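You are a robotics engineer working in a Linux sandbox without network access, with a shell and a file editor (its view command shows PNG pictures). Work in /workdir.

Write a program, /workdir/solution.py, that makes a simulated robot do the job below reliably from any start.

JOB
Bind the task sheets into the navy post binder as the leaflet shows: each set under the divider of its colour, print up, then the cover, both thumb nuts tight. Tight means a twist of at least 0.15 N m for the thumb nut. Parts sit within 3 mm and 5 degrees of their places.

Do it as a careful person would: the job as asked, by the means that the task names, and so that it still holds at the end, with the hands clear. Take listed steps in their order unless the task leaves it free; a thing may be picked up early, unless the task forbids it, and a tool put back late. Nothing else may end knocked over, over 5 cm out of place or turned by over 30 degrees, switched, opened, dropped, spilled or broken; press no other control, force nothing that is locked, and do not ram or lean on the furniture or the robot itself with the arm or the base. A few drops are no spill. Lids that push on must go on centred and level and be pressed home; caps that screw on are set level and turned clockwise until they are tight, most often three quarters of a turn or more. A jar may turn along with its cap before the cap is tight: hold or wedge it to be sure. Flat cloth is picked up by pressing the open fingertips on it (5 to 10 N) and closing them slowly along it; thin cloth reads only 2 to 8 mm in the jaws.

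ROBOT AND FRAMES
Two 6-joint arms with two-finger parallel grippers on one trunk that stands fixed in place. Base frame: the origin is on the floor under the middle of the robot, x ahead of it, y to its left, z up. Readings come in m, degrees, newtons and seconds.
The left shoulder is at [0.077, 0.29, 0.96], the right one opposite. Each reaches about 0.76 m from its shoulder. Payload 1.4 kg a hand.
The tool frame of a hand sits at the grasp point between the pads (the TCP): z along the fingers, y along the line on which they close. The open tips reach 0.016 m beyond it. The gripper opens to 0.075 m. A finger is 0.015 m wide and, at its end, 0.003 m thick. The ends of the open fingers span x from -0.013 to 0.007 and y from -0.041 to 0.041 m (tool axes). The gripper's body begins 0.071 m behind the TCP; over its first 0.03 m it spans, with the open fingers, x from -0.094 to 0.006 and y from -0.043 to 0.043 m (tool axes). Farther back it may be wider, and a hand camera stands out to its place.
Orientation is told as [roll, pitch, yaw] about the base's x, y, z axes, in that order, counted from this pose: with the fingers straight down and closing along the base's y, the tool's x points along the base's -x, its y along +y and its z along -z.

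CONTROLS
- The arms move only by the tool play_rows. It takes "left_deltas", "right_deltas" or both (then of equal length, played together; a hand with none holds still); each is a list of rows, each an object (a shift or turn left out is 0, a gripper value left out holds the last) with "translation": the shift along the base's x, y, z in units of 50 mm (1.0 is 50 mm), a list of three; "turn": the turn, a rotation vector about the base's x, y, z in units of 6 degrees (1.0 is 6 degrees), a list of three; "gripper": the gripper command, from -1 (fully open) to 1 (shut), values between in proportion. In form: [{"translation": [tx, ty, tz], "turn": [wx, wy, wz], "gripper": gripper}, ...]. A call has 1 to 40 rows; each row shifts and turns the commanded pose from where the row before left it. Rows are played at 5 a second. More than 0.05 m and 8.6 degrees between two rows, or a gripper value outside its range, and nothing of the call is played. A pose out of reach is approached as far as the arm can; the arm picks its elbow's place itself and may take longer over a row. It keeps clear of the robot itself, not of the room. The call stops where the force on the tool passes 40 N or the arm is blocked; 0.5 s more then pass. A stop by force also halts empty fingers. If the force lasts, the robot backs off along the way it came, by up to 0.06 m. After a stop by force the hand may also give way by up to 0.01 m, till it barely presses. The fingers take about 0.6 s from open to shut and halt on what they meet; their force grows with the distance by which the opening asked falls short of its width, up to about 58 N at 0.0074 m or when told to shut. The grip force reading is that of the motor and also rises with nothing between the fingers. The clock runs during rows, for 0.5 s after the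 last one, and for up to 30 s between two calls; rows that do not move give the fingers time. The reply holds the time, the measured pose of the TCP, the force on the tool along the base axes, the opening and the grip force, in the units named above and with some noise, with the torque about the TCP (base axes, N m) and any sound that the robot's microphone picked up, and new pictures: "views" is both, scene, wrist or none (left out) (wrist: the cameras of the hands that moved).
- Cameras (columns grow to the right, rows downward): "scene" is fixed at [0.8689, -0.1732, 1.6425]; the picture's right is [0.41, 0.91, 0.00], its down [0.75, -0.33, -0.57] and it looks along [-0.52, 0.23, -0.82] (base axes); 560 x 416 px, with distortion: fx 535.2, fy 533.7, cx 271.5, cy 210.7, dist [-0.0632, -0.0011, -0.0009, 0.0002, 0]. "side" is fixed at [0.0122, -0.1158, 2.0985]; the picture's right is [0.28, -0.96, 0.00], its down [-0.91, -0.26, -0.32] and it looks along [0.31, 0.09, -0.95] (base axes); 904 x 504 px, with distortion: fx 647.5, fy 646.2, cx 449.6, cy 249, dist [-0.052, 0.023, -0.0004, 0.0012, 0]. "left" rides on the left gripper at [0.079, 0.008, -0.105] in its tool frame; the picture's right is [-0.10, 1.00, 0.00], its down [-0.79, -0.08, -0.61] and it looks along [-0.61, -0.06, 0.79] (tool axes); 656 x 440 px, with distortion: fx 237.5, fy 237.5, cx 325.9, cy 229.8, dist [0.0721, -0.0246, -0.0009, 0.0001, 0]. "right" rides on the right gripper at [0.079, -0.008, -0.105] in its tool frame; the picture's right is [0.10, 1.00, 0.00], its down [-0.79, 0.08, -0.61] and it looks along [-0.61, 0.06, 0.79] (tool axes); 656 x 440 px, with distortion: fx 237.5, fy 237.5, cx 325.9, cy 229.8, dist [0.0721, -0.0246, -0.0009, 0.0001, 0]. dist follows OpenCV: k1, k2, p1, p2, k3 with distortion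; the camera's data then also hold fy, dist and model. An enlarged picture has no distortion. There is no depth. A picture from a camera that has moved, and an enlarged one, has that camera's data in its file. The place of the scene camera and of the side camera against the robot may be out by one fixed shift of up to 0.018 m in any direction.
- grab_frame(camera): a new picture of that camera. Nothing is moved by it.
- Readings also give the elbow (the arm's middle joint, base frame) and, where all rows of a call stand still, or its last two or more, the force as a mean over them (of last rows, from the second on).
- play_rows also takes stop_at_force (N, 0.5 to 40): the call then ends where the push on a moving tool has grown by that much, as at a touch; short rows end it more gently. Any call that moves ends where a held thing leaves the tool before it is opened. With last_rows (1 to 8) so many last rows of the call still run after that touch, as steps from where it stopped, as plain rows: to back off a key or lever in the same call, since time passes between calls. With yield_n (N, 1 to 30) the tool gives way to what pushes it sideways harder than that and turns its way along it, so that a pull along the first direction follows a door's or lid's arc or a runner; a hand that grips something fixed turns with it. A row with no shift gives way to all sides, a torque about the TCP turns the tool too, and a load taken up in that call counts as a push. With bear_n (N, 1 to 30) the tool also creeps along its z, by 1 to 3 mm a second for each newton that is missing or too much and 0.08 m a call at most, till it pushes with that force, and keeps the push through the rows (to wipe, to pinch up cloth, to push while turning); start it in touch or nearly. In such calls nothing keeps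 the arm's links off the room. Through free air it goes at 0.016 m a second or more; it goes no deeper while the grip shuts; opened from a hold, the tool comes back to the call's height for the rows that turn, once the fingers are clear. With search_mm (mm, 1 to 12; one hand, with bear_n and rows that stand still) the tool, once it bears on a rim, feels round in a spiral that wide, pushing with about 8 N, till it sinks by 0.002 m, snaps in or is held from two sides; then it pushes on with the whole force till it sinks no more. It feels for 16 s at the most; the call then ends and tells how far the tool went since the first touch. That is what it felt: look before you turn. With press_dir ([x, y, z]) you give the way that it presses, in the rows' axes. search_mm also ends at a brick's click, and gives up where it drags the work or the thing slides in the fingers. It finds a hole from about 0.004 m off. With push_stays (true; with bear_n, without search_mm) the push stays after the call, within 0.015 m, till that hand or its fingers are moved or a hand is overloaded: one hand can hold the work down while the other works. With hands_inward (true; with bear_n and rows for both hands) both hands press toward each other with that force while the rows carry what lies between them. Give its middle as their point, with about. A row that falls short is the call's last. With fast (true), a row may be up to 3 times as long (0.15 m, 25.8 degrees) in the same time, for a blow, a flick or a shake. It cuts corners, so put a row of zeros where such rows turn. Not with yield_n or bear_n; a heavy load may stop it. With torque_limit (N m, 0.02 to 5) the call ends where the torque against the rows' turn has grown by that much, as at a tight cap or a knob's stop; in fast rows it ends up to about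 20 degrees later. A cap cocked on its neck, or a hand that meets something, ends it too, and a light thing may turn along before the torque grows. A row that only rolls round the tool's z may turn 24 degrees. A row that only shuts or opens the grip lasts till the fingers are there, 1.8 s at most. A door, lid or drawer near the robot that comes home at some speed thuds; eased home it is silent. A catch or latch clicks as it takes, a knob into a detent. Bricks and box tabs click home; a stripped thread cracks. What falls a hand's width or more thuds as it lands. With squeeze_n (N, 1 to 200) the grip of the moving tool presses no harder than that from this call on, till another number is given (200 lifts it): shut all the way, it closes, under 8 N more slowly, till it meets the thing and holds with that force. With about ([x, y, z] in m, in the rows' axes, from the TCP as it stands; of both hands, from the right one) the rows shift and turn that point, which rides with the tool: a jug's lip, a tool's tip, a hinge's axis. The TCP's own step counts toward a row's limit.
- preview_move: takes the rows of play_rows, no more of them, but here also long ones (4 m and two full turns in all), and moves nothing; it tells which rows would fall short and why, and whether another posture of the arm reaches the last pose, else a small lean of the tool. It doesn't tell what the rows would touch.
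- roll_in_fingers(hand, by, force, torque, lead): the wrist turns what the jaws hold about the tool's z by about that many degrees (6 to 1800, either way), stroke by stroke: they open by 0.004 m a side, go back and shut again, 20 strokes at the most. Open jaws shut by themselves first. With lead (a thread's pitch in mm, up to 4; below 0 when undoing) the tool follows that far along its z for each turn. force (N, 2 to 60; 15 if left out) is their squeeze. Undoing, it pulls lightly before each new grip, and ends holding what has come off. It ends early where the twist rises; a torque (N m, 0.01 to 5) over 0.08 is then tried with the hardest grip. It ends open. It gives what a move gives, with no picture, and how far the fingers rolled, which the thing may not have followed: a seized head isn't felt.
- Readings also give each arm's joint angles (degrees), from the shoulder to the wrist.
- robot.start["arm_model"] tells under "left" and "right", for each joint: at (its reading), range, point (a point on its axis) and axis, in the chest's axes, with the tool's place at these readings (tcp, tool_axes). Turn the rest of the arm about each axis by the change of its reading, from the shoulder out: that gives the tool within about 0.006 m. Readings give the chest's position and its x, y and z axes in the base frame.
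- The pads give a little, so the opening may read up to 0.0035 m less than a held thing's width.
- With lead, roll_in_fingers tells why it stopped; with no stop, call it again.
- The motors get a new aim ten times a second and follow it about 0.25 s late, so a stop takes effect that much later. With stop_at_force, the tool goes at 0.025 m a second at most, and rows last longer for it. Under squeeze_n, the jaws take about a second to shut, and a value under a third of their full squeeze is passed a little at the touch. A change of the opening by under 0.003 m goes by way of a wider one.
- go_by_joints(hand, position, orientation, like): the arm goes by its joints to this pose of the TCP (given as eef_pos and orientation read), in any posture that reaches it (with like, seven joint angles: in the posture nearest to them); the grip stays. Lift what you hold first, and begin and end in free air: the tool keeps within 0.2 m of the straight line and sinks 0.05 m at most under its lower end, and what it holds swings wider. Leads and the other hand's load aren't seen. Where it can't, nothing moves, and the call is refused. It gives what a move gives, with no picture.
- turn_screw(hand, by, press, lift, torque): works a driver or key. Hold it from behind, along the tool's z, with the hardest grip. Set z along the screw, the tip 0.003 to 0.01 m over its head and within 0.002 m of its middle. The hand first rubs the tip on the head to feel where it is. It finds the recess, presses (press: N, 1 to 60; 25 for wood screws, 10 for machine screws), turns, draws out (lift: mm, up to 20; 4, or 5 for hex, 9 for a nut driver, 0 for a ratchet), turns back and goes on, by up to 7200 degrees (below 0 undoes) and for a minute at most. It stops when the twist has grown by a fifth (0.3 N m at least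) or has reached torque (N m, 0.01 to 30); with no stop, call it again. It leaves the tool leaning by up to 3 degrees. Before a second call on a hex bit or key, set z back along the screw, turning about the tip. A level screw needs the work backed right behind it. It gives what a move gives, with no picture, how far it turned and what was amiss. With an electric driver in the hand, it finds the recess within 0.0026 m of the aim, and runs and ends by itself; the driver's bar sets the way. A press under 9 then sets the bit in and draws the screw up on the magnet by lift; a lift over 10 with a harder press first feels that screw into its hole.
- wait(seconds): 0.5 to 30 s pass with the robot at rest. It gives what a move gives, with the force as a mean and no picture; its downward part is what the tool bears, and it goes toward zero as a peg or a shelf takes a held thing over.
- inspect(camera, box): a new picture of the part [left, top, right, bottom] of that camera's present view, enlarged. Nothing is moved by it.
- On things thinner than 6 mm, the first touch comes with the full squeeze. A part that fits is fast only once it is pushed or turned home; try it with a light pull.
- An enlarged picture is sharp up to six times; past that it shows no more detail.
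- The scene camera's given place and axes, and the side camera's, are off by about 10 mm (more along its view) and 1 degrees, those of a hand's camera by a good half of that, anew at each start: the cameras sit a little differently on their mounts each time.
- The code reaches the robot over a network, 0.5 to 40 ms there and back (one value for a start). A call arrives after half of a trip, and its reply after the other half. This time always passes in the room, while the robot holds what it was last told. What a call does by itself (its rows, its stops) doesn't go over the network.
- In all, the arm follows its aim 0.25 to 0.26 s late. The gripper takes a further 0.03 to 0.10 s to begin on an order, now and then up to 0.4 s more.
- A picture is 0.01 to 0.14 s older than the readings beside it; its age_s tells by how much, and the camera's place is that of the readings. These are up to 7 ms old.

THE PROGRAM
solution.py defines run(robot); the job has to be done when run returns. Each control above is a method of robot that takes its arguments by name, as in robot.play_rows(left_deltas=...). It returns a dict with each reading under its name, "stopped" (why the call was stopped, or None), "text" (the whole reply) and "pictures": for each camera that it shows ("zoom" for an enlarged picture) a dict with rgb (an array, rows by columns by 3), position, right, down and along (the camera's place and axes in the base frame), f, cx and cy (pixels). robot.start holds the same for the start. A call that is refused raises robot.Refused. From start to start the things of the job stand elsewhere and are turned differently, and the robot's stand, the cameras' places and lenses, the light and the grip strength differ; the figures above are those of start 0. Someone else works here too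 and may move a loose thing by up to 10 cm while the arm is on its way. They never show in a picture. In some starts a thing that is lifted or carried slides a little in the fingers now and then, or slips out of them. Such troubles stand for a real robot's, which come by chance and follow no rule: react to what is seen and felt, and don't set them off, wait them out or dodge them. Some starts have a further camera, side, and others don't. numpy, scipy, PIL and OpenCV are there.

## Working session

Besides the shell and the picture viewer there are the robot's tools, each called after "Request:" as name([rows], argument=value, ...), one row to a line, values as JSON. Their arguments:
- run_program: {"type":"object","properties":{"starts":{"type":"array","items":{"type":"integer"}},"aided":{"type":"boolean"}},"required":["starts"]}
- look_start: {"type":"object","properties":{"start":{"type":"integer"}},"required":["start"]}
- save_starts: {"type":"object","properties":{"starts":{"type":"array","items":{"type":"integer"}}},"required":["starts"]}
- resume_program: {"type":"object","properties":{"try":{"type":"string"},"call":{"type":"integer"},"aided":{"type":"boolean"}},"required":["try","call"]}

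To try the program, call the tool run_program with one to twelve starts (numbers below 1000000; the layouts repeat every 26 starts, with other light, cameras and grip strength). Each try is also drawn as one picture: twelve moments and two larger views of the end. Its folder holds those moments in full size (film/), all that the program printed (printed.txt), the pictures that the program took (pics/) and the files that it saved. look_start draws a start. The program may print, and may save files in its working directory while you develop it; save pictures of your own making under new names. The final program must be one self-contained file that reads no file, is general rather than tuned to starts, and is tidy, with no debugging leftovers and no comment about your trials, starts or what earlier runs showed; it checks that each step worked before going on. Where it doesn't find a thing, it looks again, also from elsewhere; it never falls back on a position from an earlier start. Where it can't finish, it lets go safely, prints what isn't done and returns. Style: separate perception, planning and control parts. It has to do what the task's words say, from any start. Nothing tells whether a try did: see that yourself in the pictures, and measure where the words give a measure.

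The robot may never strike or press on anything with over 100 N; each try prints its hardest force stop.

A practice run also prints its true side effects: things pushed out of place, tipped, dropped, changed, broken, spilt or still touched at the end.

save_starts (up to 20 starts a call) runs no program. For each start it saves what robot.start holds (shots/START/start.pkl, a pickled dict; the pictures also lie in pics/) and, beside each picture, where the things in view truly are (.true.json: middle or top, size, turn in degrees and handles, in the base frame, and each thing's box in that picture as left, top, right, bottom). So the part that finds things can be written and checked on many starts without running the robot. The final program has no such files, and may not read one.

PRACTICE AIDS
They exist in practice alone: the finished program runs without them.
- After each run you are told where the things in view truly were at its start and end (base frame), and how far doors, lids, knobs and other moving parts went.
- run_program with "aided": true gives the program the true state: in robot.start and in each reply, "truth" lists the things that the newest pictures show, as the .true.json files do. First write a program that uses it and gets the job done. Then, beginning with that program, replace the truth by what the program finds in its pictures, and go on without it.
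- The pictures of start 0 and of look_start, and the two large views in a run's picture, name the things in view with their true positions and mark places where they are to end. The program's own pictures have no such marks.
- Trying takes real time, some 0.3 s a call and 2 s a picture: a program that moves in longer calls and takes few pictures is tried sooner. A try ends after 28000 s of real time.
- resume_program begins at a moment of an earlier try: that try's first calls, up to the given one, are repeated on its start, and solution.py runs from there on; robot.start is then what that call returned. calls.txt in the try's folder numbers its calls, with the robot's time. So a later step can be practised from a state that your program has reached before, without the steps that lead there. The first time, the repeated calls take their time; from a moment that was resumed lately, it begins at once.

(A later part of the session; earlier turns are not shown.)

```bash
cd /workdir/dev; sed -n 1,360p src/70_job.py
```

```text
# =============================================================================================
# The job
# =============================================================================================

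REST = {"left": upright(0.32, 0.60, 1.03, tilt=30 * DEG), "right": upright(0.30, -0.44, 1.03, tilt=30 * DEG)}
TIGHTENING = 0.23   # N m at which a stroke ends; the job asks for 0.15


class Job:
    def __init__(self, robot):
        self.scene = Scene(robot.start)
        self.belief = self.scene.belief
        self.eyes = Eyes(robot, self.scene)
        self.hands = {name: Hand(robot, self.scene, name) for name in HANDS}
        self.left, self.right = self.hands["left"], self.hands["right"]
        self.misses = 0       # how often in a row a sheet has missed the posts
        self.tight = set()    # posts whose nut is tight

    def do(self):
        self.persist(self.survey)
        self.persist(self.clear_way)
        for sheet in SHEETS:
            self.persist(self.bind_sheet, sheet, tries=6)
        self.rest(self.right)
        for post in (1, 0):
            self.persist(self.fasten, post, tries=6)
        self.persist(self.fasten, 1)

    def persist(self, step, *arguments, tries=3):
        for self.scene.setbacks in range(tries):
            try:
                return step(*arguments)
            except Trouble as trouble:
                if self.scene.setbacks == tries - 1:
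                    raise
                print(f"Trying again: {trouble}.")
                self.back_off()

    def back_off(self):
        for hand in self.hands.values():
            if hand.room().clearance(hand.room().here) < TRANSIT_CLEARANCE:
                if not self.scene.held[hand.name]:
                    hand.open(hand.opening + 0.012)
                with suppress(Trouble):
                    hand.rise(0.04)

    def undone(self):
        return ([f"the {sheet.name} is not bound" for sheet in SHEETS[self.scene.bound:]]
                + [f"the nut of post {post + 1} is not tight" for post in (0, 1) if post not in self.tight])

    def finish(self):
        for hand in self.hands.values():
            for step in (self.let_go, lambda hand: hand.rise(0.05), self.rest):
                with suppress(Trouble, self.eyes.robot.Refused):
                    step(hand)

    def let_go(self, hand):
        """Put what a hand carries down on the desk."""
        name = self.scene.held[hand.name]
        if name in self.scene.nuts:
            self.set_down_nut(hand)
        elif name:
            pose = laying_pose(self.scene, hand.name)
            hand.go_to(shift(0, 0, 0.04) @ pose)
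            hand.slide(pose, speed=0.04)
            hand.open(SHEET_OPENING)
            self.belief.hang(name, None, spread(0.02, 10 * DEG))
            hand.slide(shift(*-0.05 * unit(pose[:3, 2] * [1, 1, 0])) @ pose, speed=0.04)

    # ----- looking -----

    def rest(self, hand):
        if np.linalg.norm((hand.pose - REST[hand.name])[:3, 3]) > 0.02:
            hand.go_to(REST[hand.name])

    def look_at(self, hand, point, **options):
        """Bring a hand's camera to bear on a point, and tell if that could be done."""
        for joints in itertools.islice(viewpoints(self.scene, hand.name, point, **options), 3):
            try:
                path = hand.room().route(joints)
            except Trouble:
                continue
            hand.travel(joints, path)
            return True
        return False

    def find(self, hand, name):
        """Look for the sorter or the binder: from here, where the fixed cameras see it, then along the desk."""
        see = self.eyes.find_sorter if name == "sorter" else self.eyes.find_binder
        if see(hand.name):
            return
        side = 1 if hand is self.left else -1
        for yaw, y in ((0, 0.2), (30, 0.4), (-30, 0.0), (15, 0.3)):
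            hint = self.eyes.hint(name)
            point = np.array([0.42, side * y, DESK_Z]) if hint is None else hint
            if self.look_at(hand, point, distance=0.34, yaws=(yaw, yaw / 2, 0, -yaw)) and see(hand.name):
                return
        raise Trouble(f"the {name} is not to be found")

    def see_binder(self, *details):
        """Measure the binder with the left camera; if it is not where it was, find it and return False."""
        if self.eyes.binder("left", self.eyes.look("left", *details)):
            return True
        self.find(self.left, "binder")
        return False

    def survey(self):
        scene, eyes = self.scene, self.eyes
        for hand in HANDS:
            eyes.fingers(hand)
        self.find(self.left, "sorter")
        scene.clutter = scene.pose("sorter")[1, 3] + 0.04
        self.find(self.left, "binder")
        spans = []
        for yaw in (-40, 40):
            self.look_at(self.left, (scene.pose("binder") @ PLATE_MIDDLE)[:3, 3], yaws=(yaw, yaw / 2, 0))
            pictures = eyes.look("left", eyes.round_posts(0.02))
            if not eyes.binder("left", pictures):
                raise Trouble("the binder is not where it was")
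            eyes.sorter("left", pictures[:1])
            spans.append(eyes.desk("left", pictures[0]))
            fronts, backs = ([span[i] for span in spans if span[i] is not None] for i in (0, 1))
            scene.front = max(fronts, default=scene.pose("sorter")[0, 3] + SORTER_BASE[0][0] - 0.03)
            scene.back = min(backs, default=scene.pose("sorter")[0, 3] + SORTER_BASE[1][0] + 0.03)
            list(eyes.find_nuts("left", pictures[0], tries=2))
        eyes.fingers("left")
        self.check_slots()
        eyes.fingers("right")

    def check_slots(self):
        """Measure the sorter with the right camera until two views in a row bear out which sheet is where."""
        scene, eyes, agreed = self.scene, self.eyes, 0
        for yaw in (0, 40, -20, 20, 0, 40):
            self.look_at(self.right, scene.pose("sorter")[:3, 3] + [0, -0.05, 0.1], yaws=(yaw, yaw / 2, 0))
            pictures = eyes.look("right")
            if eyes.slots("right", pictures[0], scene.pose("sorter")) == scene.slots and eyes.sorter("right", pictures):
                agreed += 1
            else:
                scene.slots, agreed = {}, 0
                self.find(self.right, "sorter")
            if agreed == 2:
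                return
        raise Trouble("the sheets in the sorter cannot be told apart")

    # ----- the binder -----

    def clear_way(self):
        """Put a nut aside that would lie under the right hand while that lays sheets."""
        scene = self.scene
        if not any(scene.held.values()) and (name := nut_in_the_way(scene)) and (pick := nut_pick(scene, name)):
            self.rest(self.hands[OTHER[pick[0]]])
            if not self.pick_nut(self.hands[pick[0]], name, pick[1]):
                scene.nuts.remove(name)
        for hand in self.hands.values():
            self.let_go(hand)

    def turn_binder(self):
        """Take the binder by a post and slide it to where the right hand can lay sheets into it."""
        hand, scene = self.left, self.scene
        if scene.held["right"]:
            self.right.travel(waiting_pose(scene))
        else:
            self.rest(self.right)
        way = binder_way(scene)
        while way:
            grasp, steps = post_stroke(scene, way)
            if grasp is None:
                raise Trouble("the binder's posts are out of reach")
            hand.open(POST_OPENING)
            hand.go_to(shift(0, 0, 0.07) @ scene.pose("binder") @ grasp)
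            for height in (0.035, 0.0):
                if not self.see_binder():
                    return
                hand.slide(shift(0, 0, height) @ scene.pose("binder") @ grasp)
            hand.settle(scene.pose("binder") @ grasp, within=1 * MM)
            if not hand.shut(2 * MM, 6.5 * MM):
                hand.open(POST_OPENING)
                hand.rise(0.07)
                self.find(hand, "binder")
                raise Trouble("the fingers missed the post")
            held = inverse(PLATE_MIDDLE) @ grasp
            stopped = hand.try_slide(*[shift(0, 0, 1.5 * MM) @ middle @ held for middle in way[:steps]], speed=0.1)
            binder = hand.pose @ inverse(grasp)
            self.belief.place("binder", on_desk(*binder[:2, 3], yaw_of(binder)), lying(0.008, 6 * DEG))
            hand.open(POST_OPENING)
            hand.rise(0.07)
            self.look_at(hand, (scene.pose("binder") @ PLATE_MIDDLE)[:3, 3])
            if not self.see_binder() or stopped:
                return
            way = way[steps:]

    def see_binder_afresh(self):
        """Doubt what has been learnt of the left arm and the binder, and measure both anew from two sides."""
        scene = self.scene
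        self.right.travel(waiting_pose(scene))
        self.belief.loosen("left offset", JOINT_OFFSET / 2)
        for yaw in (40, -40):
            self.look_at(self.left, (scene.pose("binder") @ PLATE_MIDDLE)[:3, 3], yaws=(yaw, yaw / 2, 0))
            self.find(self.left, "binder")

    def watch_posts(self):
        """See to it that the binder suits the right hand and that the left camera looks at its posts."""
        scene = self.scene
        for _ in range(6):
            if not binder_suits(scene):
                self.turn_binder()
                continue
            posts = move(scene.pose("binder"), [0.02, 0.01, 0.03])
            if np.linalg.norm(move(self.eyes.place_of("left"), 0.3 * GAZE) - posts) < 0.025:
                return
            if self.look_at(self.left, posts, distance=0.3):
                self.see_binder(self.eyes.round_posts())
        raise Trouble("the binder does not get to a place where it can be filled")

    # ----- the sheets -----

    def bind_sheet(self, sheet):
        scene, index = self.scene, SHEETS.index(sheet)
        if scene.bound == index and sheet not in scene.filed and sheet.name not in scene.held.values():
            self.recover_sheet(sheet)
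        if sheet in scene.filed:
            self.watch_posts()
            self.take_sheet(sheet)
        if scene.bound == index:
            self.present_sheet(sheet)
            self.thread(sheet)
            self.release_sheet(sheet)
        self.flatten(sheet)

    def take_sheet(self, sheet):
        hand, scene = self.right, self.scene
        grasp = filing_grasp(sheet)
        hand.open(SHEET_OPENING)
        hand.go_to(shift(0, 0, 0.055) @ scene.pose(sheet.name) @ grasp)
        pictures = self.eyes.look("right")
        if not self.eyes.sorter("right", pictures):
            self.find(hand, "sorter")
            raise Trouble("the sorter is not where it was")
        self.eyes.sheet("right", sheet, pictures, share=0.6)
        hand.slide(shift(0, 0, 0.03) @ scene.pose(sheet.name) @ grasp)
        hand.slide(scene.pose(sheet.name) @ grasp)
        hand.settle(scene.pose(sheet.name) @ grasp, within=1.5 * MM)
        if not hand.shut(sheet.thickness - 1.7 * MM, sheet.thickness + 1.5 * MM):
            scene.filed.remove(sheet)
            raise Trouble(f"the fingers missed the {sheet.name}")
        hand.carry(sheet.name, spread((2 * MM, 2 * MM, 1 * MM), 2 * DEG))
        scene.filed.remove(sheet)
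        hand.slide(*sheet_exit(scene, "right"), speed=0.09)

    def present_sheet(self, sheet):
        """Bring the carried sheet under the left camera; if it sits badly or has its print down, take it anew."""
        hand, scene = self.right, self.scene
        if self.misses > 1 and scene.held["right"]:
            self.misses = 0
            self.see_binder_afresh()
        for _ in range(4):
            if scene.held["left"]:
                self.hand_over(sheet, self.left)
            self.watch_posts()
            if grasp_suits(scene, sheet):
                hand.go_to(scene.pose("binder") @ over_posts(0.065, 0.035) @ scene.pose("right", sheet.name))
                pictures = self.see_sheet(sheet, 7 * MM, back=0.035)
                if self.eyes.blank_side("left", sheet, pictures[0]):
                    self.belief.place(sheet.name, scene.pose(sheet.name, "right") @ turn(np.pi, 0, 0),
                                      spread(1 * MM, 1 * DEG), "right")
                if not self.eyes.binder("left", pictures):
                    hand.travel(waiting_pose(scene))
                    self.find(self.left, "binder")
                    continue
            if grasp_suits(scene, sheet):
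                return
            self.hand_over(sheet, hand)
        raise Trouble(f"the {sheet.name} does not get over the posts")

    def see_sheet(self, sheet, slide=0.7 * MM, back=0.0):
        pictures = self.eyes.look("left", self.eyes.round_posts(back))
        if not self.eyes.carried_sheet("left", sheet, pictures, slide):
            raise Trouble(f"the {sheet.name} is not seen in the hand")
        return pictures

    def hole_miss(self, sheet):
        """Where the lower rims of a sheet's holes are from the posts' tips, in the binder's axes."""
        holes = move(self.scene.pose(sheet.name, "binder"), POSTS - [0, 0, sheet.thickness / 2])
        return holes - POSTS - [0, 0, POST_TOP]

    def steer(self, sheet, height, gain=1.0):
        """Move the carried sheet's holes toward a place so high over the posts' tips."""
        aim = self.scene.pose("binder") @ over_posts(POST_TOP + sheet.thickness / 2 + height)
        self.right.slide(between(self.right.pose, aim @ self.scene.pose("right", sheet.name), gain))

    def thread(self, sheet):
        """Lower the carried sheet in small steps until both posts are through its holes."""
        self.steer(sheet, 0.010)
        self.see_sheet(sheet)
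        pressed = 0
        for _ in range(26):
            miss = self.hole_miss(sheet)
            aside, height = np.linalg.norm(miss[:, :2], axis=1).max(), miss[:, 2].mean()
            if height < -5.5 * MM or pressed > 9:
                break
            sink = height > 4 * MM or aside < 0.9 * MM or height < -2 * MM
            pressed += bool(sink and height < 1.5 * MM)
            self.steer(sheet, height - 3 * MM * sink, gain=0.75)
        self.see_sheet(sheet)
        miss = self.hole_miss(sheet)
        if miss[:, 2].max() > -2.5 * MM or np.abs(miss[:, :2]).max() > 4 * MM:
            self.misses += 1
            self.right.rise(0.012 + 0.003 * pressed)
            self.belief.loosen("binder", spread((3 * MM, 3 * MM, 0), (0, 0, 2 * DEG)))
            raise Trouble(f"the {sheet.name} does not go onto the posts")
        self.misses = 0

    def release_sheet(self, sheet):
        hand, scene = self.right, self.scene
        hand.open(sheet.thickness + 0.008)
        self.belief.place(sheet.name, bound_pose(scene.bound), spread(1 * MM, 1 * DEG), "binder")
        self.belief.loosen("binder", spread((2 * MM, 2 * MM, 0), (0, 0, 1 * DEG)))
        scene.bound += 1
        hand.slide(shift(*scene.pose("binder")[:3, :3] @ [0.05, 0, 0.004]) @ hand.pose, speed=0.04)
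        hand.rise(0.03)

    def flatten(self, sheet):
        """See that the last sheet lies flat on the posts, and nudge it off their ledges if it hangs."""
        nudges = itertools.cycle(stack_nudges(sheet))
        for attempt in range(7):
            self.watch_posts()
            hang = self.eyes.top_sheet("left", self.eyes.look("left", self.eyes.round_posts()))
            if hang is None:
                self.find(self.left, "binder")
            elif hang < min(2.0 + 0.3 * attempt, 3.0) * MM:
                return
            else:
                self.nudge_stack(*next(nudges))
                self.belief.slacken(sheet.name, hinge_step(SHEETS.index(sheet), hang))
        raise Trouble(f"the {sheet.name} does not lie flat on the posts")

    def nudge_stack(self, start, end):
        """Push with the left fingertips from one point to another, in the binder's frame."""
        hand, binder = self.left, self.scene.pose("binder")
        self.rest(self.right)
        hand.shut()
        poses = pushing_poses(self.scene, move(binder, [start, end]))
        if poses is not None:
            hand.go_to(shift(0, 0, 0.035) @ poses[0])
            hand.slide(poses[0])
            hand.settle(poses[0], within=1.5 * MM, tries=2)
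            hand.slide(poses[1], speed=0.02)
            hand.slide(poses[0], shift(0, 0, 0.05) @ poses[0])
            self.belief.loosen("binder", spread((4 * MM, 4 * MM, 0), (0, 0, 3 * DEG)))
        hand.open(NUT_OPENING)

    # ----- a sheet that has slid or fallen -----

    def recover_sheet(self, sheet):
        """Find a sheet that has fallen. Unless it is back in its slot or on the posts, get it into a hand."""
        scene = self.scene
        for _ in range(5):
            self.find_sheet(sheet)
            if sheet in scene.filed:
                return
```

```bash
cd /workdir/dev; sed -n 361,701p src/70_job.py
```

```text
            if is_threaded(scene, sheet):
                scene.fallen, scene.bound = [], scene.bound + 1
                return
            if pick := edge_pick(scene, sheet):
                return self.lift_sheet(sheet, pick)
            self.prop_sheet(sheet)
        raise Trouble(f"the {sheet.name} cannot be picked up")

    def find_sheet(self, sheet):
        """Look for a sheet where it was last, where the fixed cameras see it, then along the desk."""
        scene, eyes = self.scene, self.eyes
        before = scene.pose(sheet.name)
        last = (before @ sheet.middle)[:3, 3]
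        for hand in self.hands.values():
            hand.open(max(hand.opening, SHEET_OPENING))
        scene.fallen = []
        self.rest(self.right)
        slot = SLOTS[scene.slots[sheet.name]]
        if abs(move(inverse(scene.pose("sorter")), last)[1] - slot) < 0.03 and self.in_slot(sheet):
            return
        self.rest(self.left)
        for yaw, y in ((0, None), (-30, None), (30, None), (0, 0.35), (-30, 0.1), (0, -0.25)):
            point = eyes.hint(sheet.name) if y is None else np.array([(scene.front + scene.back) / 2, y, DESK_Z])
            point = np.r_[last[:2], DESK_Z] if point is None else point
            hand = self.left if point[1] > scene.pose("sorter")[1, 3] - 0.05 else self.right
            self.rest(self.hands[OTHER[hand.name]])
            if self.look_at(hand, point, distance=0.32, yaws=(yaw, yaw - 25, yaw + 25, yaw - 50, yaw + 50)):
                if eyes.find_fallen(hand.name, sheet, before):
                    return
        if not self.in_slot(sheet):
            raise Trouble(f"the {sheet.name} is not to be found")

    def in_slot(self, sheet):
        """See whether a sheet has dropped back into its slot."""
        scene, last = self.scene, self.scene.pose(sheet.name)
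        self.belief.place(sheet.name, sheet.in_sorter(scene.slots[sheet.name]),
                          IN_SLOT + spread((2 * MM, 0.02, 2 * MM), 2 * DEG), "sorter")
        scene.filed.append(sheet)
        self.look_at(self.right, move(scene.pose(sheet.name), [0.1, 0, 0]))
        if self.eyes.sheet("right", sheet, self.eyes.look("right"), share=0.7):
            return True
        scene.filed.remove(sheet)
        self.belief.place(sheet.name, last, spread(0.05, 30 * DEG))
        self.rest(self.right)
        return False

    def prop_sheet(self, sheet):
        """Pinch a sheet that lies flat between a hole and its short edge, and draw its spine onto the posts' tips."""
        hand, scene, eyes = self.left, self.scene, self.eyes
        grasp, steps = pinch_stroke(scene, sheet, prop_way(scene, sheet))
        if grasp is None:
            raise Trouble(f"the {sheet.name} lies out of reach")

        def tool(height):
            return face_up(scene.pose(sheet.name)) @ shift(0, 0, height) @ grasp

        hole = POSTS[int(grasp[1, 3] > 0)]
        self.rest(self.right)
        hand.open(pinch_width(sheet) + 0.007)
        hand.go_to(tool(0.04))
        for height in (0.012, 0.003):
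            around = move(face_up(scene.pose(sheet.name)), hole + grid([-0.02, 0.02], [-0.02, 0.02], [0, 0.02]))
            if not eyes.fallen("left", sheet, around):
                raise Trouble(f"the {sheet.name} is not where it was")
            hand.slide(tool(height))
        hand.settle(tool(0.002), move(inverse(grasp), hole), within=0.4 * MM, tries=6)
        hand.slide(tool(-0.005), speed=0.02)
        if not hand.shut(pinch_width(sheet) - 3 * MM, pinch_width(sheet) + 2 * MM, PINCH_SQUEEZE):
            raise Trouble(f"the fingertip missed the hole of the {sheet.name}")
        way = prop_way(scene, sheet)
        hand.try_slide(*[pose @ grasp for pose in way[:steps]], speed=0.05)
        holes = (hand.pose @ inverse(grasp))[:3, 3]
        rests = DESK_Z + POST_TOP + 0.006 if steps >= len(way) else scene.support(holes)
        hand.try_slide(shift(0, 0, rests + sheet.thickness - holes[2]) @ hand.pose, speed=0.03)
        hand.open(FULL_OPENING)
        self.belief.place(sheet.name, hand.pose @ inverse(grasp), spread(0.02, 10 * DEG))
        hand.rise(0.04)

    def take_hold(self, hand, sheet, grasp):
        if not hand.shut(sheet.thickness - 1.7 * MM, sheet.thickness + 1.5 * MM):
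            raise Trouble(f"the fingers missed the {sheet.name}")
        self.belief.place(sheet.name, inverse(grasp), spread((4 * MM, 4 * MM, 1 * MM), 2 * DEG), hand.name)
        self.scene.held[hand.name] = sheet.name

    def lift_sheet(self, sheet, pick):
        """Get a finger under an edge of a fallen sheet, hinge the sheet up into the jaws and lift it."""
        hand, scene = self.hands[pick.hand], self.scene
        self.rest(self.hands[OTHER[pick.hand]])
        hand.open(pick.opening)
        hand.go_to(scene.pose(sheet.name) @ pick.beside)
        if not self.eyes.fallen(hand.name, sheet):
            raise Trouble(f"the {sheet.name} is not where it was")
        lies = scene.pose(sheet.name)
        hand.settle(lies @ between(pick.beside, pick.under, 0.45), within=1 * MM)
        hand.slide(lies @ pick.under, speed=0.04)
        hand.settle(lies @ pick.under, within=1.5 * MM, tries=2)
        hand.shut(squeeze=20)
        scene.fallen = []
        hand.slide(lies @ pick.raised, speed=0.04)
        self.take_hold(hand, sheet, pick.grasp)
        hand.slide(*sheet_exit(scene, hand.name))

    def hand_over(self, sheet, giver):
        scene, taker = self.scene, self.hands[OTHER[giver.name]]
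        pose, grasp = meeting(scene, sheet, giver.name, taker_grasps(sheet, taker.name))
        self.rest(taker)
        taker.open(HANDOVER_OPENING)
        giver.go_to(pose @ scene.pose(giver.name, sheet.name))
        if self.look_at(taker, (scene.pose(sheet.name) @ sheet.middle)[:3, 3], distance=0.25):
            self.eyes.carried_sheet(taker.name, sheet, self.eyes.look(taker.name), 6 * MM)
        taker.go_to(scene.pose(sheet.name) @ grasp @ shift(0, 0, -0.07))
        taker.slide(scene.pose(sheet.name) @ grasp)
        taker.settle(scene.pose(sheet.name) @ grasp, within=1.5 * MM)
        self.take_hold(taker, sheet, grasp)
        giver.open(HANDOVER_OPENING)
        giver.slide(giver.pose @ shift(0, 0, -0.05))

    # ----- the nuts -----

    def fasten(self, post):
        scene = self.scene
        if post not in scene.screwed:
            name = scene.held["left"] or self.fetch_nut()
            self.seat_nut(name, post)
        self.tight.discard(post)
        self.tighten(post)
        self.tight.add(post)

    def nut_places(self):
        """Where and from which side to look for a nut: as seen before, as the fixed cameras suggest, along the desk."""
        scene, eyes, sides = self.scene, self.eyes, (0, -60, 60)
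        known = sorted((scene.pose(name)[:3, 3] for name in scene.loose_nuts()), key=lambda point: point[0] - point[1])
        yield from itertools.product(known, sides[:1])
        for hand in self.hands.values():
            self.rest(hand)
        spots = [spot for camera in eyes.fixed for spot in eyes.nut_spots(camera, eyes.look(camera)[0])]
        hints = [point for score, point in sorted(spots, key=lambda spot: -spot[0])[:3] if score > 0.7]
        yield from ((point, side) for side in sides for point in hints)
        for side, y in itertools.product(sides[:2], scene.pose("sorter")[1, 3] + np.array([0.17, -0.2, 0.35, 0.0, 0.6])):
            yield np.array([(scene.front + scene.back) / 2, y, DESK_Z]), side

    def find_nut(self):
        """A loose nut that has just been seen, the hand that is to take it, and its grasp."""
        scene, eyes = self.scene, self.eyes
        for point, side in self.nut_places():
            for hand in (self.left, self.right)[::1 if point[1] > -0.1 else -1]:
                self.rest(self.hands[OTHER[hand.name]])
                if self.look_at(hand, point, distance=0.25, yaws=side + np.array([0, -25, 25, -50, 50])):
                    break
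            for name in scene.loose_nuts():
                if np.linalg.norm((scene.pose(name)[:3, 3] - point)[:2]) < 0.03:
                    scene.nuts.remove(name)
            pictures = eyes.look(hand.name)
            eyes.sorter(hand.name, pictures)
            for name in eyes.find_nuts(hand.name, pictures[0], near=point):
                if pick := nut_pick(scene, name):
                    return name, self.hands[pick[0]], pick[1]
        raise Trouble("no loose thumb nut is to be found within reach")

    def fetch_nut(self):
        """Get a nut into the left hand, if need be by way of a place where that hand can take it squarely."""
        scene = self.scene
        for _ in range(6):
            if scene.held["right"]:
                self.set_down_nut(self.right)
            name, hand, grasp = self.find_nut()
            self.rest(self.hands[OTHER[hand.name]])
            if not self.pick_nut(hand, name, grasp):
                continue
            seen = self.see_held_nut(hand, self.eyes.look(hand.name, self.eyes.round_nut(name)))
            if seen and hand is self.left and fit_to_screw(scene.pose("left", name)):
                return name
            self.set_down_nut(hand)
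        raise Trouble("a thumb nut cannot be picked up")

    def pick_nut(self, hand, name, grasp):
        """Returns False if the nut does not lie as was thought."""
        scene, eyes = self.scene, self.eyes
        hand.open(NUT_OPENING)
        hand.go_to(scene.pose(name) @ grasp @ shift(0, 0, -NUT_APPROACH))
        for back in (0.018, 0.0):
            if not eyes.nut(hand.name, name):
                hand.rise(0.03)
                return False
            hand.slide(scene.pose(name) @ grasp @ shift(0, 0, -back))
        hand.settle(scene.pose(name) @ grasp, within=1 * MM)
        if not hand.shut(0.019, 0.026):
            raise Trouble("the fingers missed the thumb nut")
        self.belief.place(name, inverse(grasp), spread(2 * MM, (4 * DEG, 4 * DEG, 0)), hand.name)
        scene.held[hand.name] = name
        hand.rise(0.04)
        return True

    def see_held_nut(self, hand, pictures):
        name = self.scene.held[hand.name]
        for sigma in (1.0, 4.0):
            self.belief.loosen(name, sigma * spread(1 * MM, (1.5 * DEG, 1.5 * DEG, 0)))
            if self.eyes.nut(hand.name, name, pictures):
                return True
        return False

    def set_down_nut(self, hand):
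        scene, name = self.scene, self.scene.held[hand.name]
        place = nut_stop(scene, hand.name, name)
        hand.go_to(shift(0, 0, 0.04) @ place @ scene.pose(hand.name, name))
        self.see_held_nut(hand, self.eyes.look(hand.name))
        hand.slide(shift(0, 0, 0.006) @ place @ scene.pose(hand.name, name))
        hand.slide(shift(0, 0, -0.003) @ place @ scene.pose(hand.name, name), speed=0.03)
        hand.open(NUT_OPENING)
        self.belief.hang(name, None, spread(0.006, (3 * DEG, 3 * DEG, 0)))
        hand.slide(hand.pose @ shift(0, 0, -NUT_APPROACH))

    def nut_miss(self, name, post):
        """Where a nut's foot is from a post's tip, in the binder's axes."""
        return move(self.scene.pose(name, "binder"), [0, 0, -NUT_HEIGHT / 2]) - POSTS[post] - [0, 0, POST_TOP]

    def seat_nut(self, name, post):
        """Lower the carried nut onto a post and give it a first turn."""
        hand, scene = self.left, self.scene
        on_post = scene.pose("binder") @ nut_on_post(post, 0)
        angles = nut_stroke(scene, name, on_post, scene.pose("left", name), 160 * DEG)
        lead = np.zeros(3)      # sets the aim off against what the nut has missed by

        def tool(height, aside=0.0):
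            nut = scene.pose("binder") @ shift(*lead) @ nut_on_post(post, height) @ turn(0, 0, angles[0])
            pose = nut @ scene.pose("left", name)
            return shift(*-aside * unit(pose[:3, 0] * [1, 1, 0])) @ pose

        hand.go_to(tool(0.04, 0.008))
        for _ in range(4):
            hand.slide(tool(0.022, 0.008))
            self.see_nut_over_post(name, post)
            hand.slide(tool(0.008))
            pressed = 0
            for _ in range(20):
                miss = self.nut_miss(name, post) - lead
                aside, height = np.linalg.norm(miss[:2]), miss[2]
                if height < -2.8 * MM or pressed > 3:
                    break
                sink = height > 4 * MM or aside < 0.7 * MM or height < -1 * MM
                pressed += bool(sink and height < 1 * MM)
                hand.slide(between(hand.pose, tool(height - 3 * MM * sink), 0.75))
            if self.see_lowered_nut(name):
                miss = self.nut_miss(name, post)
                if miss[2] > -1.7 * MM:
                    lead = np.clip(lead - 0.35 * miss, -0.9 * MM, 0.9 * MM) * [1, 1, 0]
                elif np.linalg.norm(miss[:2]) < 2 * MM:
                    scene.screwed[post] = name
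                    return self.stroke(post, angles, scene.pose(name)[:3, 3], press=2 * MM)
            hand.rise(0.015)
        raise Trouble("the thumb nut does not go onto its post")

    def see_nut_over_post(self, name, post):
        hand, scene, eyes = self.left, self.scene, self.eyes
        around = grid([-0.018, 0.018], [-0.018, 0.018], [-0.018, 0.032])
        pictures = eyes.look("left", move(scene.pose("binder") @ nut_on_post(post, 0), around))
        if not (self.see_held_nut(hand, pictures) and fit_to_screw(scene.pose("left", name))):
            self.set_down_nut(hand)
            raise Trouble("the thumb nut does not sit well in the hand")
        if not (eyes.binder("left", pictures) and eyes.posts("left", pictures)):
            self.find(hand, "binder")
            raise Trouble("the post is not where it was")

    def see_lowered_nut(self, name):
        """Measure the nut and the binder, either of which may have given way, and tell if both were seen."""
        pictures = self.eyes.look("left", self.eyes.round_nut(name))
        self.belief.loosen("binder", spread((1.5 * MM, 1.5 * MM, 0), (0, 0, 1 * DEG)))
        self.belief.loosen("left play", JOINT_PLAY / 2)
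        return self.see_held_nut(self.left, pictures) and self.eyes.binder("left", pictures)

    def stroke(self, post, angles, home, press=0.0):
        """Turn the gripped nut about its own axis and let it go. Returns the angle at which it got tight, or None."""
        hand, name = self.left, self.scene.screwed[post]
        axis, start = self.scene.pose(name)[:3, 3], hand.pose
        place = nut_on_post(post, self.nut_miss(name, post)[2])
        drift = np.clip(home - axis, -5 * MM, 5 * MM) * [1, 1, 0] - [0, 0, press]
        poses = [shift(*axis + share * drift) @ turn(0, 0, angle - angles[0]) @ shift(*-axis) @ start
                 for share, angle in zip(np.linspace(0, 1, len(angles)), angles)]
        try:
            stopped = hand.try_slide(*poses[1:], speed=0.3, torque_limit=TIGHTENING)
        finally:
            self.belief.place(name, place, spread((0.3 * MM, 0.3 * MM, 1 * MM), (1 * DEG, 1 * DEG, 0)), "binder")
            self.belief.loosen("binder", spread((3 * MM, 3 * MM, 0), (0, 0, 5 * DEG)))
            hand.open(STROKE_OPENING)
        if stopped and "torque" not in stopped:
            raise Trouble(f"the left hand was {stopped}")
        return (np.pi / 4 - yaw_of(hand.pose @ inverse(start))) % (2 * np.pi) - np.pi / 4 if stopped else None

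    def tighten(self, post):
        """Turn a nut stroke by stroke until it is down on the cover and stops a fresh stroke at once."""
        hand, scene = self.left, self.scene
        name = scene.screwed[post]
        home = scene.pose(name)[:3, 3]
        hand.open(STROKE_OPENING)

        def tool(angle):
            return shift(*scene.pose(name)[:3, 3]) @ nut_grasp(angle, STROKE_TILT)

        for _ in range(24):
            angles = nut_stroke(scene, name, shift(*scene.pose(name)[:3, 3]), nut_grasp(0, STROKE_TILT), 200 * DEG)
            angle = np.mean(angles) + wrap(yaw_of(hand.pose @ FINGERS_DOWN) - np.mean(angles))
            if np.linalg.norm((hand.pose - tool(angle))[:3, 3]) < 0.015:
                hand.slide(*map(tool, np.linspace(angle, angles[0], 12)[1:]), speed=0.3)
            else:
                hand.rise(0.03)
                hand.go_to(shift(0, 0, 0.035) @ tool(angles[0]))
                self.see_screwed_nut(post)
                hand.slide(tool(angles[0]))
            self.see_screwed_nut(post)
            hand.settle(tool(angles[0]), within=1.2 * MM)
            if not hand.shut(0.019, 0.026):
                raise Trouble("the fingers missed the thumb nut")
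            turned = self.stroke(post, angles, home)
            if turned is not None and turned < 35 * DEG:
                self.see_screwed_nut(post)
                if self.nut_miss(name, post)[2] + POST_TOP - POST_COLLAR - stack_top(scene.bound) > 2.8 * MM:
                    raise Trouble("the thumb nut sticks above the cover")
                return hand.rise(0.05)
        raise Trouble("the thumb nut does not get tight")

    def see_screwed_nut(self, post):
        scene, name = self.scene, self.scene.screwed[post]
        pictures = self.eyes.look("left")
        if not self.eyes.binder("left", pictures):
            self.left.rise(0.05)
            self.find(self.left, "binder")
            raise Trouble("the binder is not where it was")
        if not (self.eyes.nut("left", name, pictures) or self.eyes.nut("left", name)):
            del scene.screwed[post]
            self.belief.hang(name, None, spread(0.01, 10 * DEG))
            raise Trouble("the thumb nut is not on its post")


def run(robot):
    job = Job(robot)
    try:
        job.do()
    except (Trouble, robot.Refused) as trouble:
        print(f"Stopped: {trouble}.")
    job.finish()
    print("Not done: " + "; ".join(job.undone()) + "." if job.undone() else "The binder is complete.")
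```

```bash
cd /workdir/dev; cat src/45_eyes.py; cat src/60_ctl.py
```

```text
class Eyes:
    """Takes pictures and brings what they show into the belief."""

    def __init__(self, robot, scene):
        self.robot, self.scene, self.belief = robot, scene, scene.belief
        self.fixed = [camera for camera in robot.start["pictures"] if camera not in HANDS]
        self.wood = {camera: desk_tint(Picture(data), self.place_of(camera))
                     for camera, data in robot.start["pictures"].items()}

    def place_of(self, camera):
        return self.scene.pose(f"{camera} camera")

    def look(self, camera, *details):
        """A picture, followed by an enlargement for each set of points in the base frame that is in view."""
        reply = self.robot.grab_frame(camera=camera)
        if "left_eef_pos" in reply:
            self.belief.take_readings(reply)
        wide = Picture(reply["pictures"][camera], self.wood[camera])
        return [wide] + [zoom for points in details for zoom in self.enlarge(camera, wide, points)]

    def enlarge(self, camera, wide, points):
        """A list with an enlargement round some points, empty if they are out of view."""
        seen = move(inverse(self.place_of(camera)), points)
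        pixels = wide.project(seen)
        middle, half = (pixels.max(0) + pixels.min(0)) / 2, (pixels.max(0) - pixels.min(0)) / 2
        if seen[:, 2].min() < 0.02 or not wide.contains(middle, 0):
            return []
        half = wide.size / 2 * np.clip((2 * half / wide.size).max(), 1 / 6, 0.8)
        middle = np.clip(middle, half, wide.size - half)
        box = np.rint(np.r_[middle - half, middle + half]).astype(int).tolist()
        return [Picture(self.robot.inspect(camera=camera, box=box)["pictures"]["zoom"], self.wood[camera])]

    def round_posts(self, back=0.0):
        """The region to enlarge for the posts' tips and the holes of a sheet that is held so far back."""
        return move(self.scene.pose("binder"), grid([-0.022, 0.02 + back], [-0.052, 0.052], [0.02, 0.045 + back / 2]))

    def round_nut(self, name):
        return self.scene.pose(name)[:3, 3] + grid(*[[-0.022, 0.022]] * 3)

    def screen(self, camera, without=(), margin=0.0):
        scene, back = self.scene, inverse(self.place_of(camera))
        solids = scene.solids(without=("desk", "room", *without)) + [(np.eye(4), BEAM)]
        solids += [(scene.pose(name), box) for name in scene.held.values()
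                   if name and name not in without for box in scene.boxes(name)]
        centres, radii = map(np.concatenate, zip(*(scene.balls(h, camera=h != camera, load=False) for h in HANDS)))
        return Screen([(back @ pose, (low - margin, high + margin)) for pose, (low, high) in solids],
                      move(back, centres), radii + 2 * MM)

    # ----- things where they are expected -----

    def fit(self, camera, name, shape, pictures, without=()):
        guess, doubt = self.scene.pose(name, f"{camera} camera"), 2 * self.belief.doubt(name, f"{camera} camera")
        screen = Screen([]) if name == camera else self.screen(camera, (name, *without))
        fit = fit_shape(pictures[:1], shape, guess, doubt, screen)
        if len(pictures) > 1:
            if fit.share > 0.6 and fit.count > 80:
                guess, doubt = fit.pose, np.linalg.inv(np.linalg.inv(doubt) + fit.information / 16)
            fit = fit_shape(pictures, shape, guess, doubt, screen)
        return fit

    def measure(self, camera, name, shape, pictures, without=(), share=0.6, count=40):
        """Fit a thing where it is expected, and tell if it is there."""
        fit = self.fit(camera, name, shape, pictures, without)
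        seen = fit.share >= share and fit.count >= count
        if seen:
            self.belief.observe(name, f"{camera} camera", fit.pose, fit.information)
        return seen

    def fingers(self, hand):
        """Learn from the open fingers how the camera sits on its hand."""
        tips = move(self.scene.pose(hand), grid([-0.025, 0.015], [-0.055, 0.055], [-0.015, 0.025]))
        return self.measure(hand, hand, finger_shape(self.belief.opening[hand]), self.look(hand, tips), share=0.75)

    def sorter(self, hand, pictures):
        sheets = [sheet.name for sheet in self.scene.filed]
        return self.measure(hand, "sorter", sorter_shape(self.scene.filing()), pictures, sheets, 0.55, 100)

    def sheet(self, hand, sheet, pictures, share=0.75):
        return self.measure(hand, sheet.name, sheet_shape(sheet), pictures, share=share, count=80)

    def carried_sheet(self, hand, sheet, pictures, slide):
        """Measure the sheet in the other hand, which may have slid by about so much, or by far more."""
        scene, holder = self.scene, OTHER[hand]
        self.belief.loosen(sheet.name, spread((slide, slide, 0.7 * MM), (0.5 * DEG, 0.5 * DEG, slide / 0.08)))
        if self.sheet(hand, sheet, pictures):
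            return True
        pose = scene.pose(sheet.name)
        pad = shift(*move(scene.pose(holder, sheet.name), [0, 0, TIP_Z / 2]))
        slides = grid(*[np.arange(-0.048, 0.05, 0.012)] * 2, np.arange(-40, 41, 8) * DEG)
        middles = [pose @ pad @ shift(x, y, 0) @ turn(0, 0, yaw) @ inverse(pad) @ sheet.middle for x, y, yaw in slides]
        _, middle = search_paint(pictures[0], self.place_of(hand), self.screen(hand, [sheet.name]), sheet_paint(sheet),
                                 middles, spread((5 * MM, 5 * MM, 2 * MM), (0.5 * DEG, 0.5 * DEG, 3 * DEG)))[0]
        self.belief.place(sheet.name, inverse(scene.pose(holder)) @ middle @ inverse(sheet.middle),
                          spread(5 * MM, 2.5 * DEG), holder)
        if self.sheet(hand, sheet, pictures):
            return True
        self.belief.place(sheet.name, inverse(scene.pose(holder)) @ pose, spread(5 * MM, 2.5 * DEG), holder)
        return False

    def blank_side(self, hand, sheet, picture):
        """Whether the face of a sheet that should bear its print is well in view and shows none."""
        pose = self.scene.pose(sheet.name, f"{hand} camera")
        return print_sign(picture, sheet, pose, self.screen(hand, [sheet.name])) < -0.8

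    def fallen(self, hand, sheet, *details):
        self.belief.loosen(sheet.name, spread(2 * MM, 1 * DEG))
        shape = sheet_shape(sheet, creases=1, holes=2)
        return self.measure(hand, sheet.name, shape, self.look(hand, *details), share=0.6, count=80)

    def top_sheet(self, hand, pictures):
        """How far up the posts the last sheet hangs, or None if it is not seen on them."""
        belief, index = self.belief, self.scene.bound - 1
        name, before, ways = SHEETS[index].name, belief.saved(), []
        for hang in (THREAD_FOOT - POST_COLLAR - stack_top(index), 0.0):
            belief.place(name, bound_pose(index, hang), ON_POSTS, "binder")
            belief.slacken(name, hinge_step(index, 1.5 * MM))
            if (self.measure(hand, name, bound_shape(index, hang), pictures, ["binder"], share=0.7, count=70)
                    and self.measure(hand, "binder", binder_shape(index + 1), pictures, share=0.55)):
                shapes = {name: bound_shape(index, hang), "binder": binder_shape(index + 1, plate=False)}
                merit = sum(self.fit(hand, *part, pictures, ["binder"]).strength for part in shapes.items())
                ways.append((merit - 0.03 * (hang > 0), belief.saved()))
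            belief.restore(before)
        if not ways:
            return None
        belief.restore(max(ways, key=lambda way: way[0])[1])
        return (self.scene.pose(name, "binder") - bound_pose(index))[2, 3]

    def binder(self, hand, pictures, posts=True):
        """Measure the binder by way of its top sheet, then by its plate and posts unless the cover hides them."""
        index = self.scene.bound - 1
        if index >= 0:
            name, shape = SHEETS[index].name, bound_shape(index)
            self.belief.loosen(name, spread((0.2 * MM, 0.2 * MM, 0), (0, 0, 0.1 * DEG)))
            self.belief.slacken(name, hinge_step(index, 0.5 * MM))
            if index == len(SHEETS) - 1:
                return self.measure(hand, name, shape, pictures, ["binder"], count=70)
            self.measure(hand, name, shape, pictures, ["binder"], share=0.8, count=150)
        return self.measure(hand, "binder", binder_shape(index + 1, posts=posts), pictures, count=80)

    def posts(self, hand, pictures):
        return self.measure(hand, "binder", binder_shape(self.scene.bound, plate=False), pictures, count=25)

    def nut(self, hand, name, pictures=None):
        pictures = pictures or self.look(hand, self.round_nut(name))
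        return self.measure(hand, name, nut_shape, pictures, share=0.68, count=50)

    # ----- things anywhere on the desk -----

    def spot(self, camera, name, picture):
        """The sorter, the binder or a fallen sheet by its colours: scores and poses of its middle, the best first."""
        scene, sigmas, rounds = self.scene, spread((0.015, 0.012, 0), (0, 0, 8 * DEG)), 6
        if name == "sorter":
            paint, without = sorter_paint(scene.filing()), [sheet.name for sheet in scene.filed]
            poses = desk_poses(np.arange(0.28, 0.62, 0.03), np.arange(-0.4, 0.3, 0.02), np.arange(-24, 25, 12))
        elif name == "binder":
            paint, without = binder_paint(scene.bound), list(scene.screwed.values())
            poses = desk_poses(np.arange(0.24, 0.64, 0.04), np.arange(-0.3, 0.7, 0.04), np.arange(0, 360, 20))
        else:
            paint, without = sheet_paint(SHEET_NAMED[name]), ["binder", "sorter"]
            poses = desk_poses(np.arange(scene.front + 0.03, scene.back - 0.04, 0.03), np.arange(-0.5, 0.7, 0.03),
                               np.arange(0, 180, 20)) + [scene.pose("sorter") @ pose for pose in poses_at_sorter()]
            sigmas, rounds = spread(0.014, (9 * DEG, 9 * DEG, 8 * DEG)), 24
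        return search_paint(picture, self.place_of(camera), self.screen(camera, (name, *without)), paint,
                            poses, sigmas, rounds)

    def hint(self, name):
        """Where the fixed cameras see the middle of the sorter, the binder or a fallen sheet, or None."""
        score, pose = max((self.spot(camera, name, self.look(camera)[0])[0] for camera in self.fixed),
                          key=lambda pair: pair[0])
        return pose[:3, 3] if score > (0.12 if name in SHEET_NAMED else 0.25) else None

    def settle_on(self, hand, name, pose):
        """Start a thing afresh at a pose that a hand's camera has just seen roughly."""
        seen = inverse(self.place_of(hand)) @ pose
        self.belief.place(name, pose, lying(0.05, 15 * DEG))
        self.belief.observe(name, f"{hand} camera", seen, np.diag(spread(0.012, 5 * DEG) ** -2.0))

    def slots(self, hand, picture, sorter):
        """For each sheet's name its slot, with the full sorter at about that pose; empty if the picture won't tell."""
        screen = self.screen(hand, ["sorter", *SHEET_NAMED])
        score, slots = tell_slots(picture, screen, inverse(self.place_of(hand)) @ sorter)
        return slots if score > 0.25 else {}

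    def find_sorter(self, hand):
        """Find the sorter and, unless that is known, which sheet is in which of its slots."""
        pictures, scene, known = self.look(hand), self.scene, self.scene.slots
        score, pose = self.spot(hand, "sorter", pictures[0])[0]
        if not known:
            scene.slots = self.slots(hand, pictures[0], pose)
            score, pose = self.spot(hand, "sorter", pictures[0])[0]
        if scene.slots and score > 0.3:
            self.settle_on(hand, "sorter", pose)
            if not known:
                for sheet, in_sorter in scene.filing():
                    self.belief.place(sheet.name, in_sorter, IN_SLOT, "sorter")
            if self.sorter(hand, pictures):
                return True
        scene.slots = known
        return False

    def find_binder(self, hand):
        """Find the plate, then see at which of its two long edges the posts stand."""
        pictures, scene = self.look(hand), self.scene
        score, pose = self.spot(hand, "binder", pictures[0])[0]
        if score < 0.3:
            return False
        ways = []
        for side in (0, np.pi):
            self.settle_on(hand, "binder", pose @ turn(0, 0, side) @ inverse(PLATE_MIDDLE))
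            if self.binder(hand, pictures, posts=False):
                zooms = self.enlarge(hand, pictures[0], self.round_posts())
                fits = [self.fit(hand, "binder", binder_shape(scene.bound, plate=False), zooms or pictures)]
                fits += [self.fit(hand, name, nut_shape, zooms or pictures) for name in scene.screwed.values()]
                ways.append((max(fit.strength * (fit.count > 20) for fit in fits), scene.pose("binder"), zooms))
        ways.sort(key=lambda way: -way[0])
        if not ways or ways[0][0] < max([0.5] + [way[0] + 0.2 for way in ways[1:]]):
            return False
        self.settle_on(hand, "binder", ways[0][1])
        return self.binder(hand, pictures + ways[0][2])

    def find_fallen(self, hand, sheet, last):
        """Find the outline of a sheet that has fallen from a given pose, then see which way round it lies."""
        pictures, camera = self.look(hand), self.place_of(hand)
        screen = self.screen(hand, [sheet.name, "binder", "sorter"])
        fits = [(score, fit_shape(pictures, outline_shape(sheet), inverse(camera) @ middle,
                                  np.diag(spread(8 * MM, 4 * DEG) ** 2), screen))
                for score, middle in self.spot(hand, sheet.name, pictures[0])[:5] if score > 0.1]
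        fits = [(fit.strength + score / 2, fit) for score, fit in fits if fit.share > 0.7 and fit.count > 130]
        if not fits:
            return False
        middle, ways = max(fits, key=lambda pair: pair[0])[1].pose, []
        for side in (0, np.pi):
            pose = middle @ turn(0, 0, side) @ inverse(sheet.middle)
            zooms = self.enlarge(hand, pictures[0], move(camera @ pose, grid([-0.02, 0.02], [-0.06, 0.06], [0])))
            holes = fit_shape(zooms or pictures, hole_shape(sheet), pose, np.diag(spread(1.5 * MM, 0.5 * DEG) ** 2), screen)
            for way in (pose, pose @ turn(np.pi, 0, 0)):
                fit = fit_shape(pictures + zooms * int(holes.strength > 0.5), sheet_shape(sheet, creases=1, holes=2), way,
                                np.diag(spread(2 * MM, 1 * DEG) ** 2), screen)
                merit = ((holes.strength if holes.count > 20 else 0.75) + 2 * bool(sheet.tab) * fit.strength
                         + 0.4 * print_sign(pictures[0], sheet, way, screen)
                         + 0.05 * np.trace(inverse(last)[:3, :3] @ (camera @ way)[:3, :3]))
                ways.append((merit, fit))
        fit = max(ways, key=lambda pair: pair[0])[1]
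        self.belief.place(sheet.name, camera @ fit.pose, spread(0.03, 10 * DEG))
        self.belief.observe(sheet.name, f"{hand} camera", fit.pose, fit.information)
        self.scene.fallen = [sheet]
        return True

    def nut_spots(self, camera, picture, near=None):
        """Where a picture shows what may be a nut that is not known yet."""
        scene = self.scene
        spots = spot_nuts(picture, self.place_of(camera), self.screen(camera, ["binder"], -2 * MM),
                          ((scene.front - 0.03, -0.55), (scene.back + 0.015, 0.7)), near)
        known = [scene.pose(name)[:3, 3] for name in scene.nuts]
        apart = 0.02 if camera in HANDS else 0.045
        return [(score, point) for score, point in spots
                if score > 0.52 and all(np.linalg.norm((point - other)[:2]) > apart for other in known)]

    def find_nuts(self, hand, wide, tries=3, near=None):
        """Take up to so many close looks at what may be nuts. Notes those that are, and yields their names."""
        spots = self.nut_spots(hand, wide, near)
        if near is not None:
            spots.sort(key=lambda spot: 4 * min(0.06, np.linalg.norm((spot[1] - near)[:2])) - spot[0])
        for _, point in spots[:tries]:
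            camera, screen = self.place_of(hand), self.screen(hand, ["binder", "sorter"])
            pictures = self.enlarge(hand, wide, point + grid(*[[-0.022, 0.022]] * 3)) or [wide]
            share, fit = fit_loose_nut(pictures, camera, screen, point, self.scene.support(point))
            if share > 0.7:
                names = (f"thumb nut {i}" for i in itertools.count(1))
                name = next(name for name in names if name not in self.scene.nuts)
                self.belief.place(name, camera @ fit.pose, spread(0.015, (10 * DEG, 10 * DEG, 0)))
                self.belief.observe(name, f"{hand} camera", fit.pose, fit.information)
                self.scene.nuts.append(name)
                yield name

    def desk(self, hand, picture):
        middle = self.scene.pose("sorter")[0, 3]
        return desk_span(picture, self.place_of(hand), self.screen(hand, margin=0.012), middle)


# =============================================================================================
# Control
# =============================================================================================

ROW_SHIFT, ROW_TURN = 0.05, 6 * DEG     # the units of play_rows
LONGEST_LEAD = 0.03                     # of the command over an arm that is free to follow
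TOUCH = 20                              # N; the joints' friction alone does not read so high


def to_rows(poses):
    return [{"translation": ((b[:3, 3] - a[:3, 3]) / ROW_SHIFT).tolist(),
             "turn": (Rotation.from_matrix(b[:3, :3] @ a[:3, :3].T).as_rotvec() / ROW_TURN).tolist()}
            for a, b in zip(poses, poses[1:])]


class Hand:
    """Moves one arm to where the belief says it truly has to be."""

    def __init__(self, robot, scene, name):
        self.robot, self.scene, self.name = robot, scene, name
        self.belief, self.arm = scene.belief, scene.belief.arms[name]
        self.command = self.belief.joints[name].copy()   # the pose last commanded, as joint angles
        self.force = 0.0

    @property
    def pose(self):
        return self.belief.pose(self.name)

    @property
    def opening(self):
        return self.belief.opening[self.name]

    def room(self, **options):
        return Room(self.scene, self.name, **options)

    def play(self, rows, **options):
        """Returns why the rows were stopped, or None."""
        try:
            reply = self.robot.play_rows(**{f"{self.name}_deltas": rows}, **options)
        except self.robot.Refused as refusal:
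            self.rebase()
            raise Trouble(f"the {self.name} arm refused a move: {refusal}") from None
        self.belief.take_readings(reply)
        self.force = np.linalg.norm(reply[f"{self.name}_ft_force"])
        if reply["stopped"]:
            self.rebase()
            load = self.scene.held[self.name]
            if load and "left the tool" in reply["stopped"]:
                self.scene.held[self.name] = None
                self.belief.hang(load, None, spread(0.05, 30 * DEG))
                raise Slipped(f"the {load} slipped out of the fingers")
        return reply["stopped"]

    def rebase(self):
        self.command = self.belief.joints[self.name].copy()

    def follow(self, path, speed, keep_corners=False, **options):
        """Play a way in true joint angles, keeping the command's present lead. Returns why it stopped, or None."""
        motors = np.array([self.belief.joints[self.name]] + [self.belief.motor_joints(self.name, at) for at in path])
        poses = self.arm.forward(np.linspace(motors[:-1], motors[1:], 9))
        strides = 8 * np.diff(poses, axis=0)
        counts = 1e-6 + np.max([np.linalg.norm(strides[..., :3, 3], axis=2).max(0) / (speed / 5),
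                                np.linalg.norm(strides[..., :3, :3], axis=(2, 3)).max(0) / np.sqrt(2) / (7.5 * DEG),
                                np.abs(np.diff(motors, axis=0)).max(1) / (speed * 25 * DEG)], 0)
        marks = np.r_[0, np.cumsum(np.ceil(counts) if keep_corners else counts)]
        samples = np.linspace(0, marks[-1], int(np.ceil(marks[-1])) + 1)
        commands = self.command - motors[0] + np.array([np.interp(samples, marks, joint) for joint in motors.T]).T
        rows = to_rows(self.arm.forward(commands))
        self.command = commands[-1]
        for first in range(0, len(rows), 40):
            stopped = self.play(rows[first:first + 40], **options)
            if stopped:
                return stopped
        return self.unwind()

    def unwind(self):
        """If the arm has been held up far short of its command, take the command back to it, and say so."""
        reached, command = self.arm.forward(np.array([self.belief.joints[self.name], self.command]))
        if np.linalg.norm((reached - command)[:3, 3]) < LONGEST_LEAD:
            return None
        self.play(to_rows([between(command, reached, share) for share in np.linspace(0, 1, 9)]))
        self.rebase()
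        return "held up"

    def travel(self, goal, path=None):
        """Go through free air to true joint angles."""
        stopped = self.follow((self.room().route(goal) if path is None else path)[1:], 0.18, keep_corners=True)
        if stopped or np.linalg.norm(self.pose[:3, 3] - self.arm.forward(goal)[:3, 3]) > 0.02:
            raise Trouble(f"the {self.name} arm did not get through: {stopped or 'it fell short'}")

    def go_to(self, pose):
        joints = self.room().reach(pose)
        if joints is None:
            raise Trouble(f"a pose is out of the {self.name} arm's reach")
        self.travel(joints)

    def try_slide(self, *poses, speed=0.06, **options):
        """Go straight through tool poses. Returns why it was stopped, or None."""
        room = self.room(alone=True)
        room.margin = np.full(6, 0.5 * DEG)
        path = room.line([self.pose, *poses], room.here)
        if path is None:
            raise Trouble(f"a pose is out of the {self.name} arm's reach")
        return self.follow(path[1:], speed, **options)

    def slide(self, *poses, speed=0.06):
        stopped = self.try_slide(*poses, speed=speed)
        if stopped:
            raise Trouble(f"the {self.name} hand was {stopped}")

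    def rise(self, height):
        """Go straight up, as far toward that height as the arm reaches."""
        for share in (1.0, 0.6, 0.3):
            if self.room(alone=True).reach(shift(0, 0, share * height) @ self.pose) is not None:
                return self.slide(shift(0, 0, share * height) @ self.pose, speed=0.08)

    def settle(self, pose, point=(0.0, 0.0, TIP_Z), within=0.5 * MM, tries=4):
        """Work off the lag of the joints until a point of the tool is where the pose puts it, or it meets something."""
        for left in reversed(range(tries + 1)):
            if self.force > TOUCH:
                return self.slide(self.pose @ shift(0, 0, -3 * MM))
            miss = np.linalg.norm(move(self.pose, point) - move(pose, point))
            if not left or (miss < within and np.linalg.norm(to_step(inverse(pose) @ self.pose)[3:]) < 0.6 * DEG):
                return
            self.slide(pose)

    def open(self, opening):
        self.scene.held[self.name] = None
        if abs(self.opening - opening) > 1.5 * MM:
            self.play([{"gripper": float(np.clip(1 - 2 * opening / FULL_OPENING, -1, 1))}])

    def shut(self, thinnest=-1.0, thickest=1.0, squeeze=200):
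        """Grip, as hard as the hand can unless told otherwise, and tell if what is between the fingers is that thick."""
        for _ in range(2):
            if not self.play([{"gripper": 1.0}], squeeze_n=squeeze):
                break
        return thinnest < self.opening < thickest

    def carry(self, name, sigmas):
        self.belief.hang(name, self.name, sigmas)
        self.scene.held[self.name] = name
```

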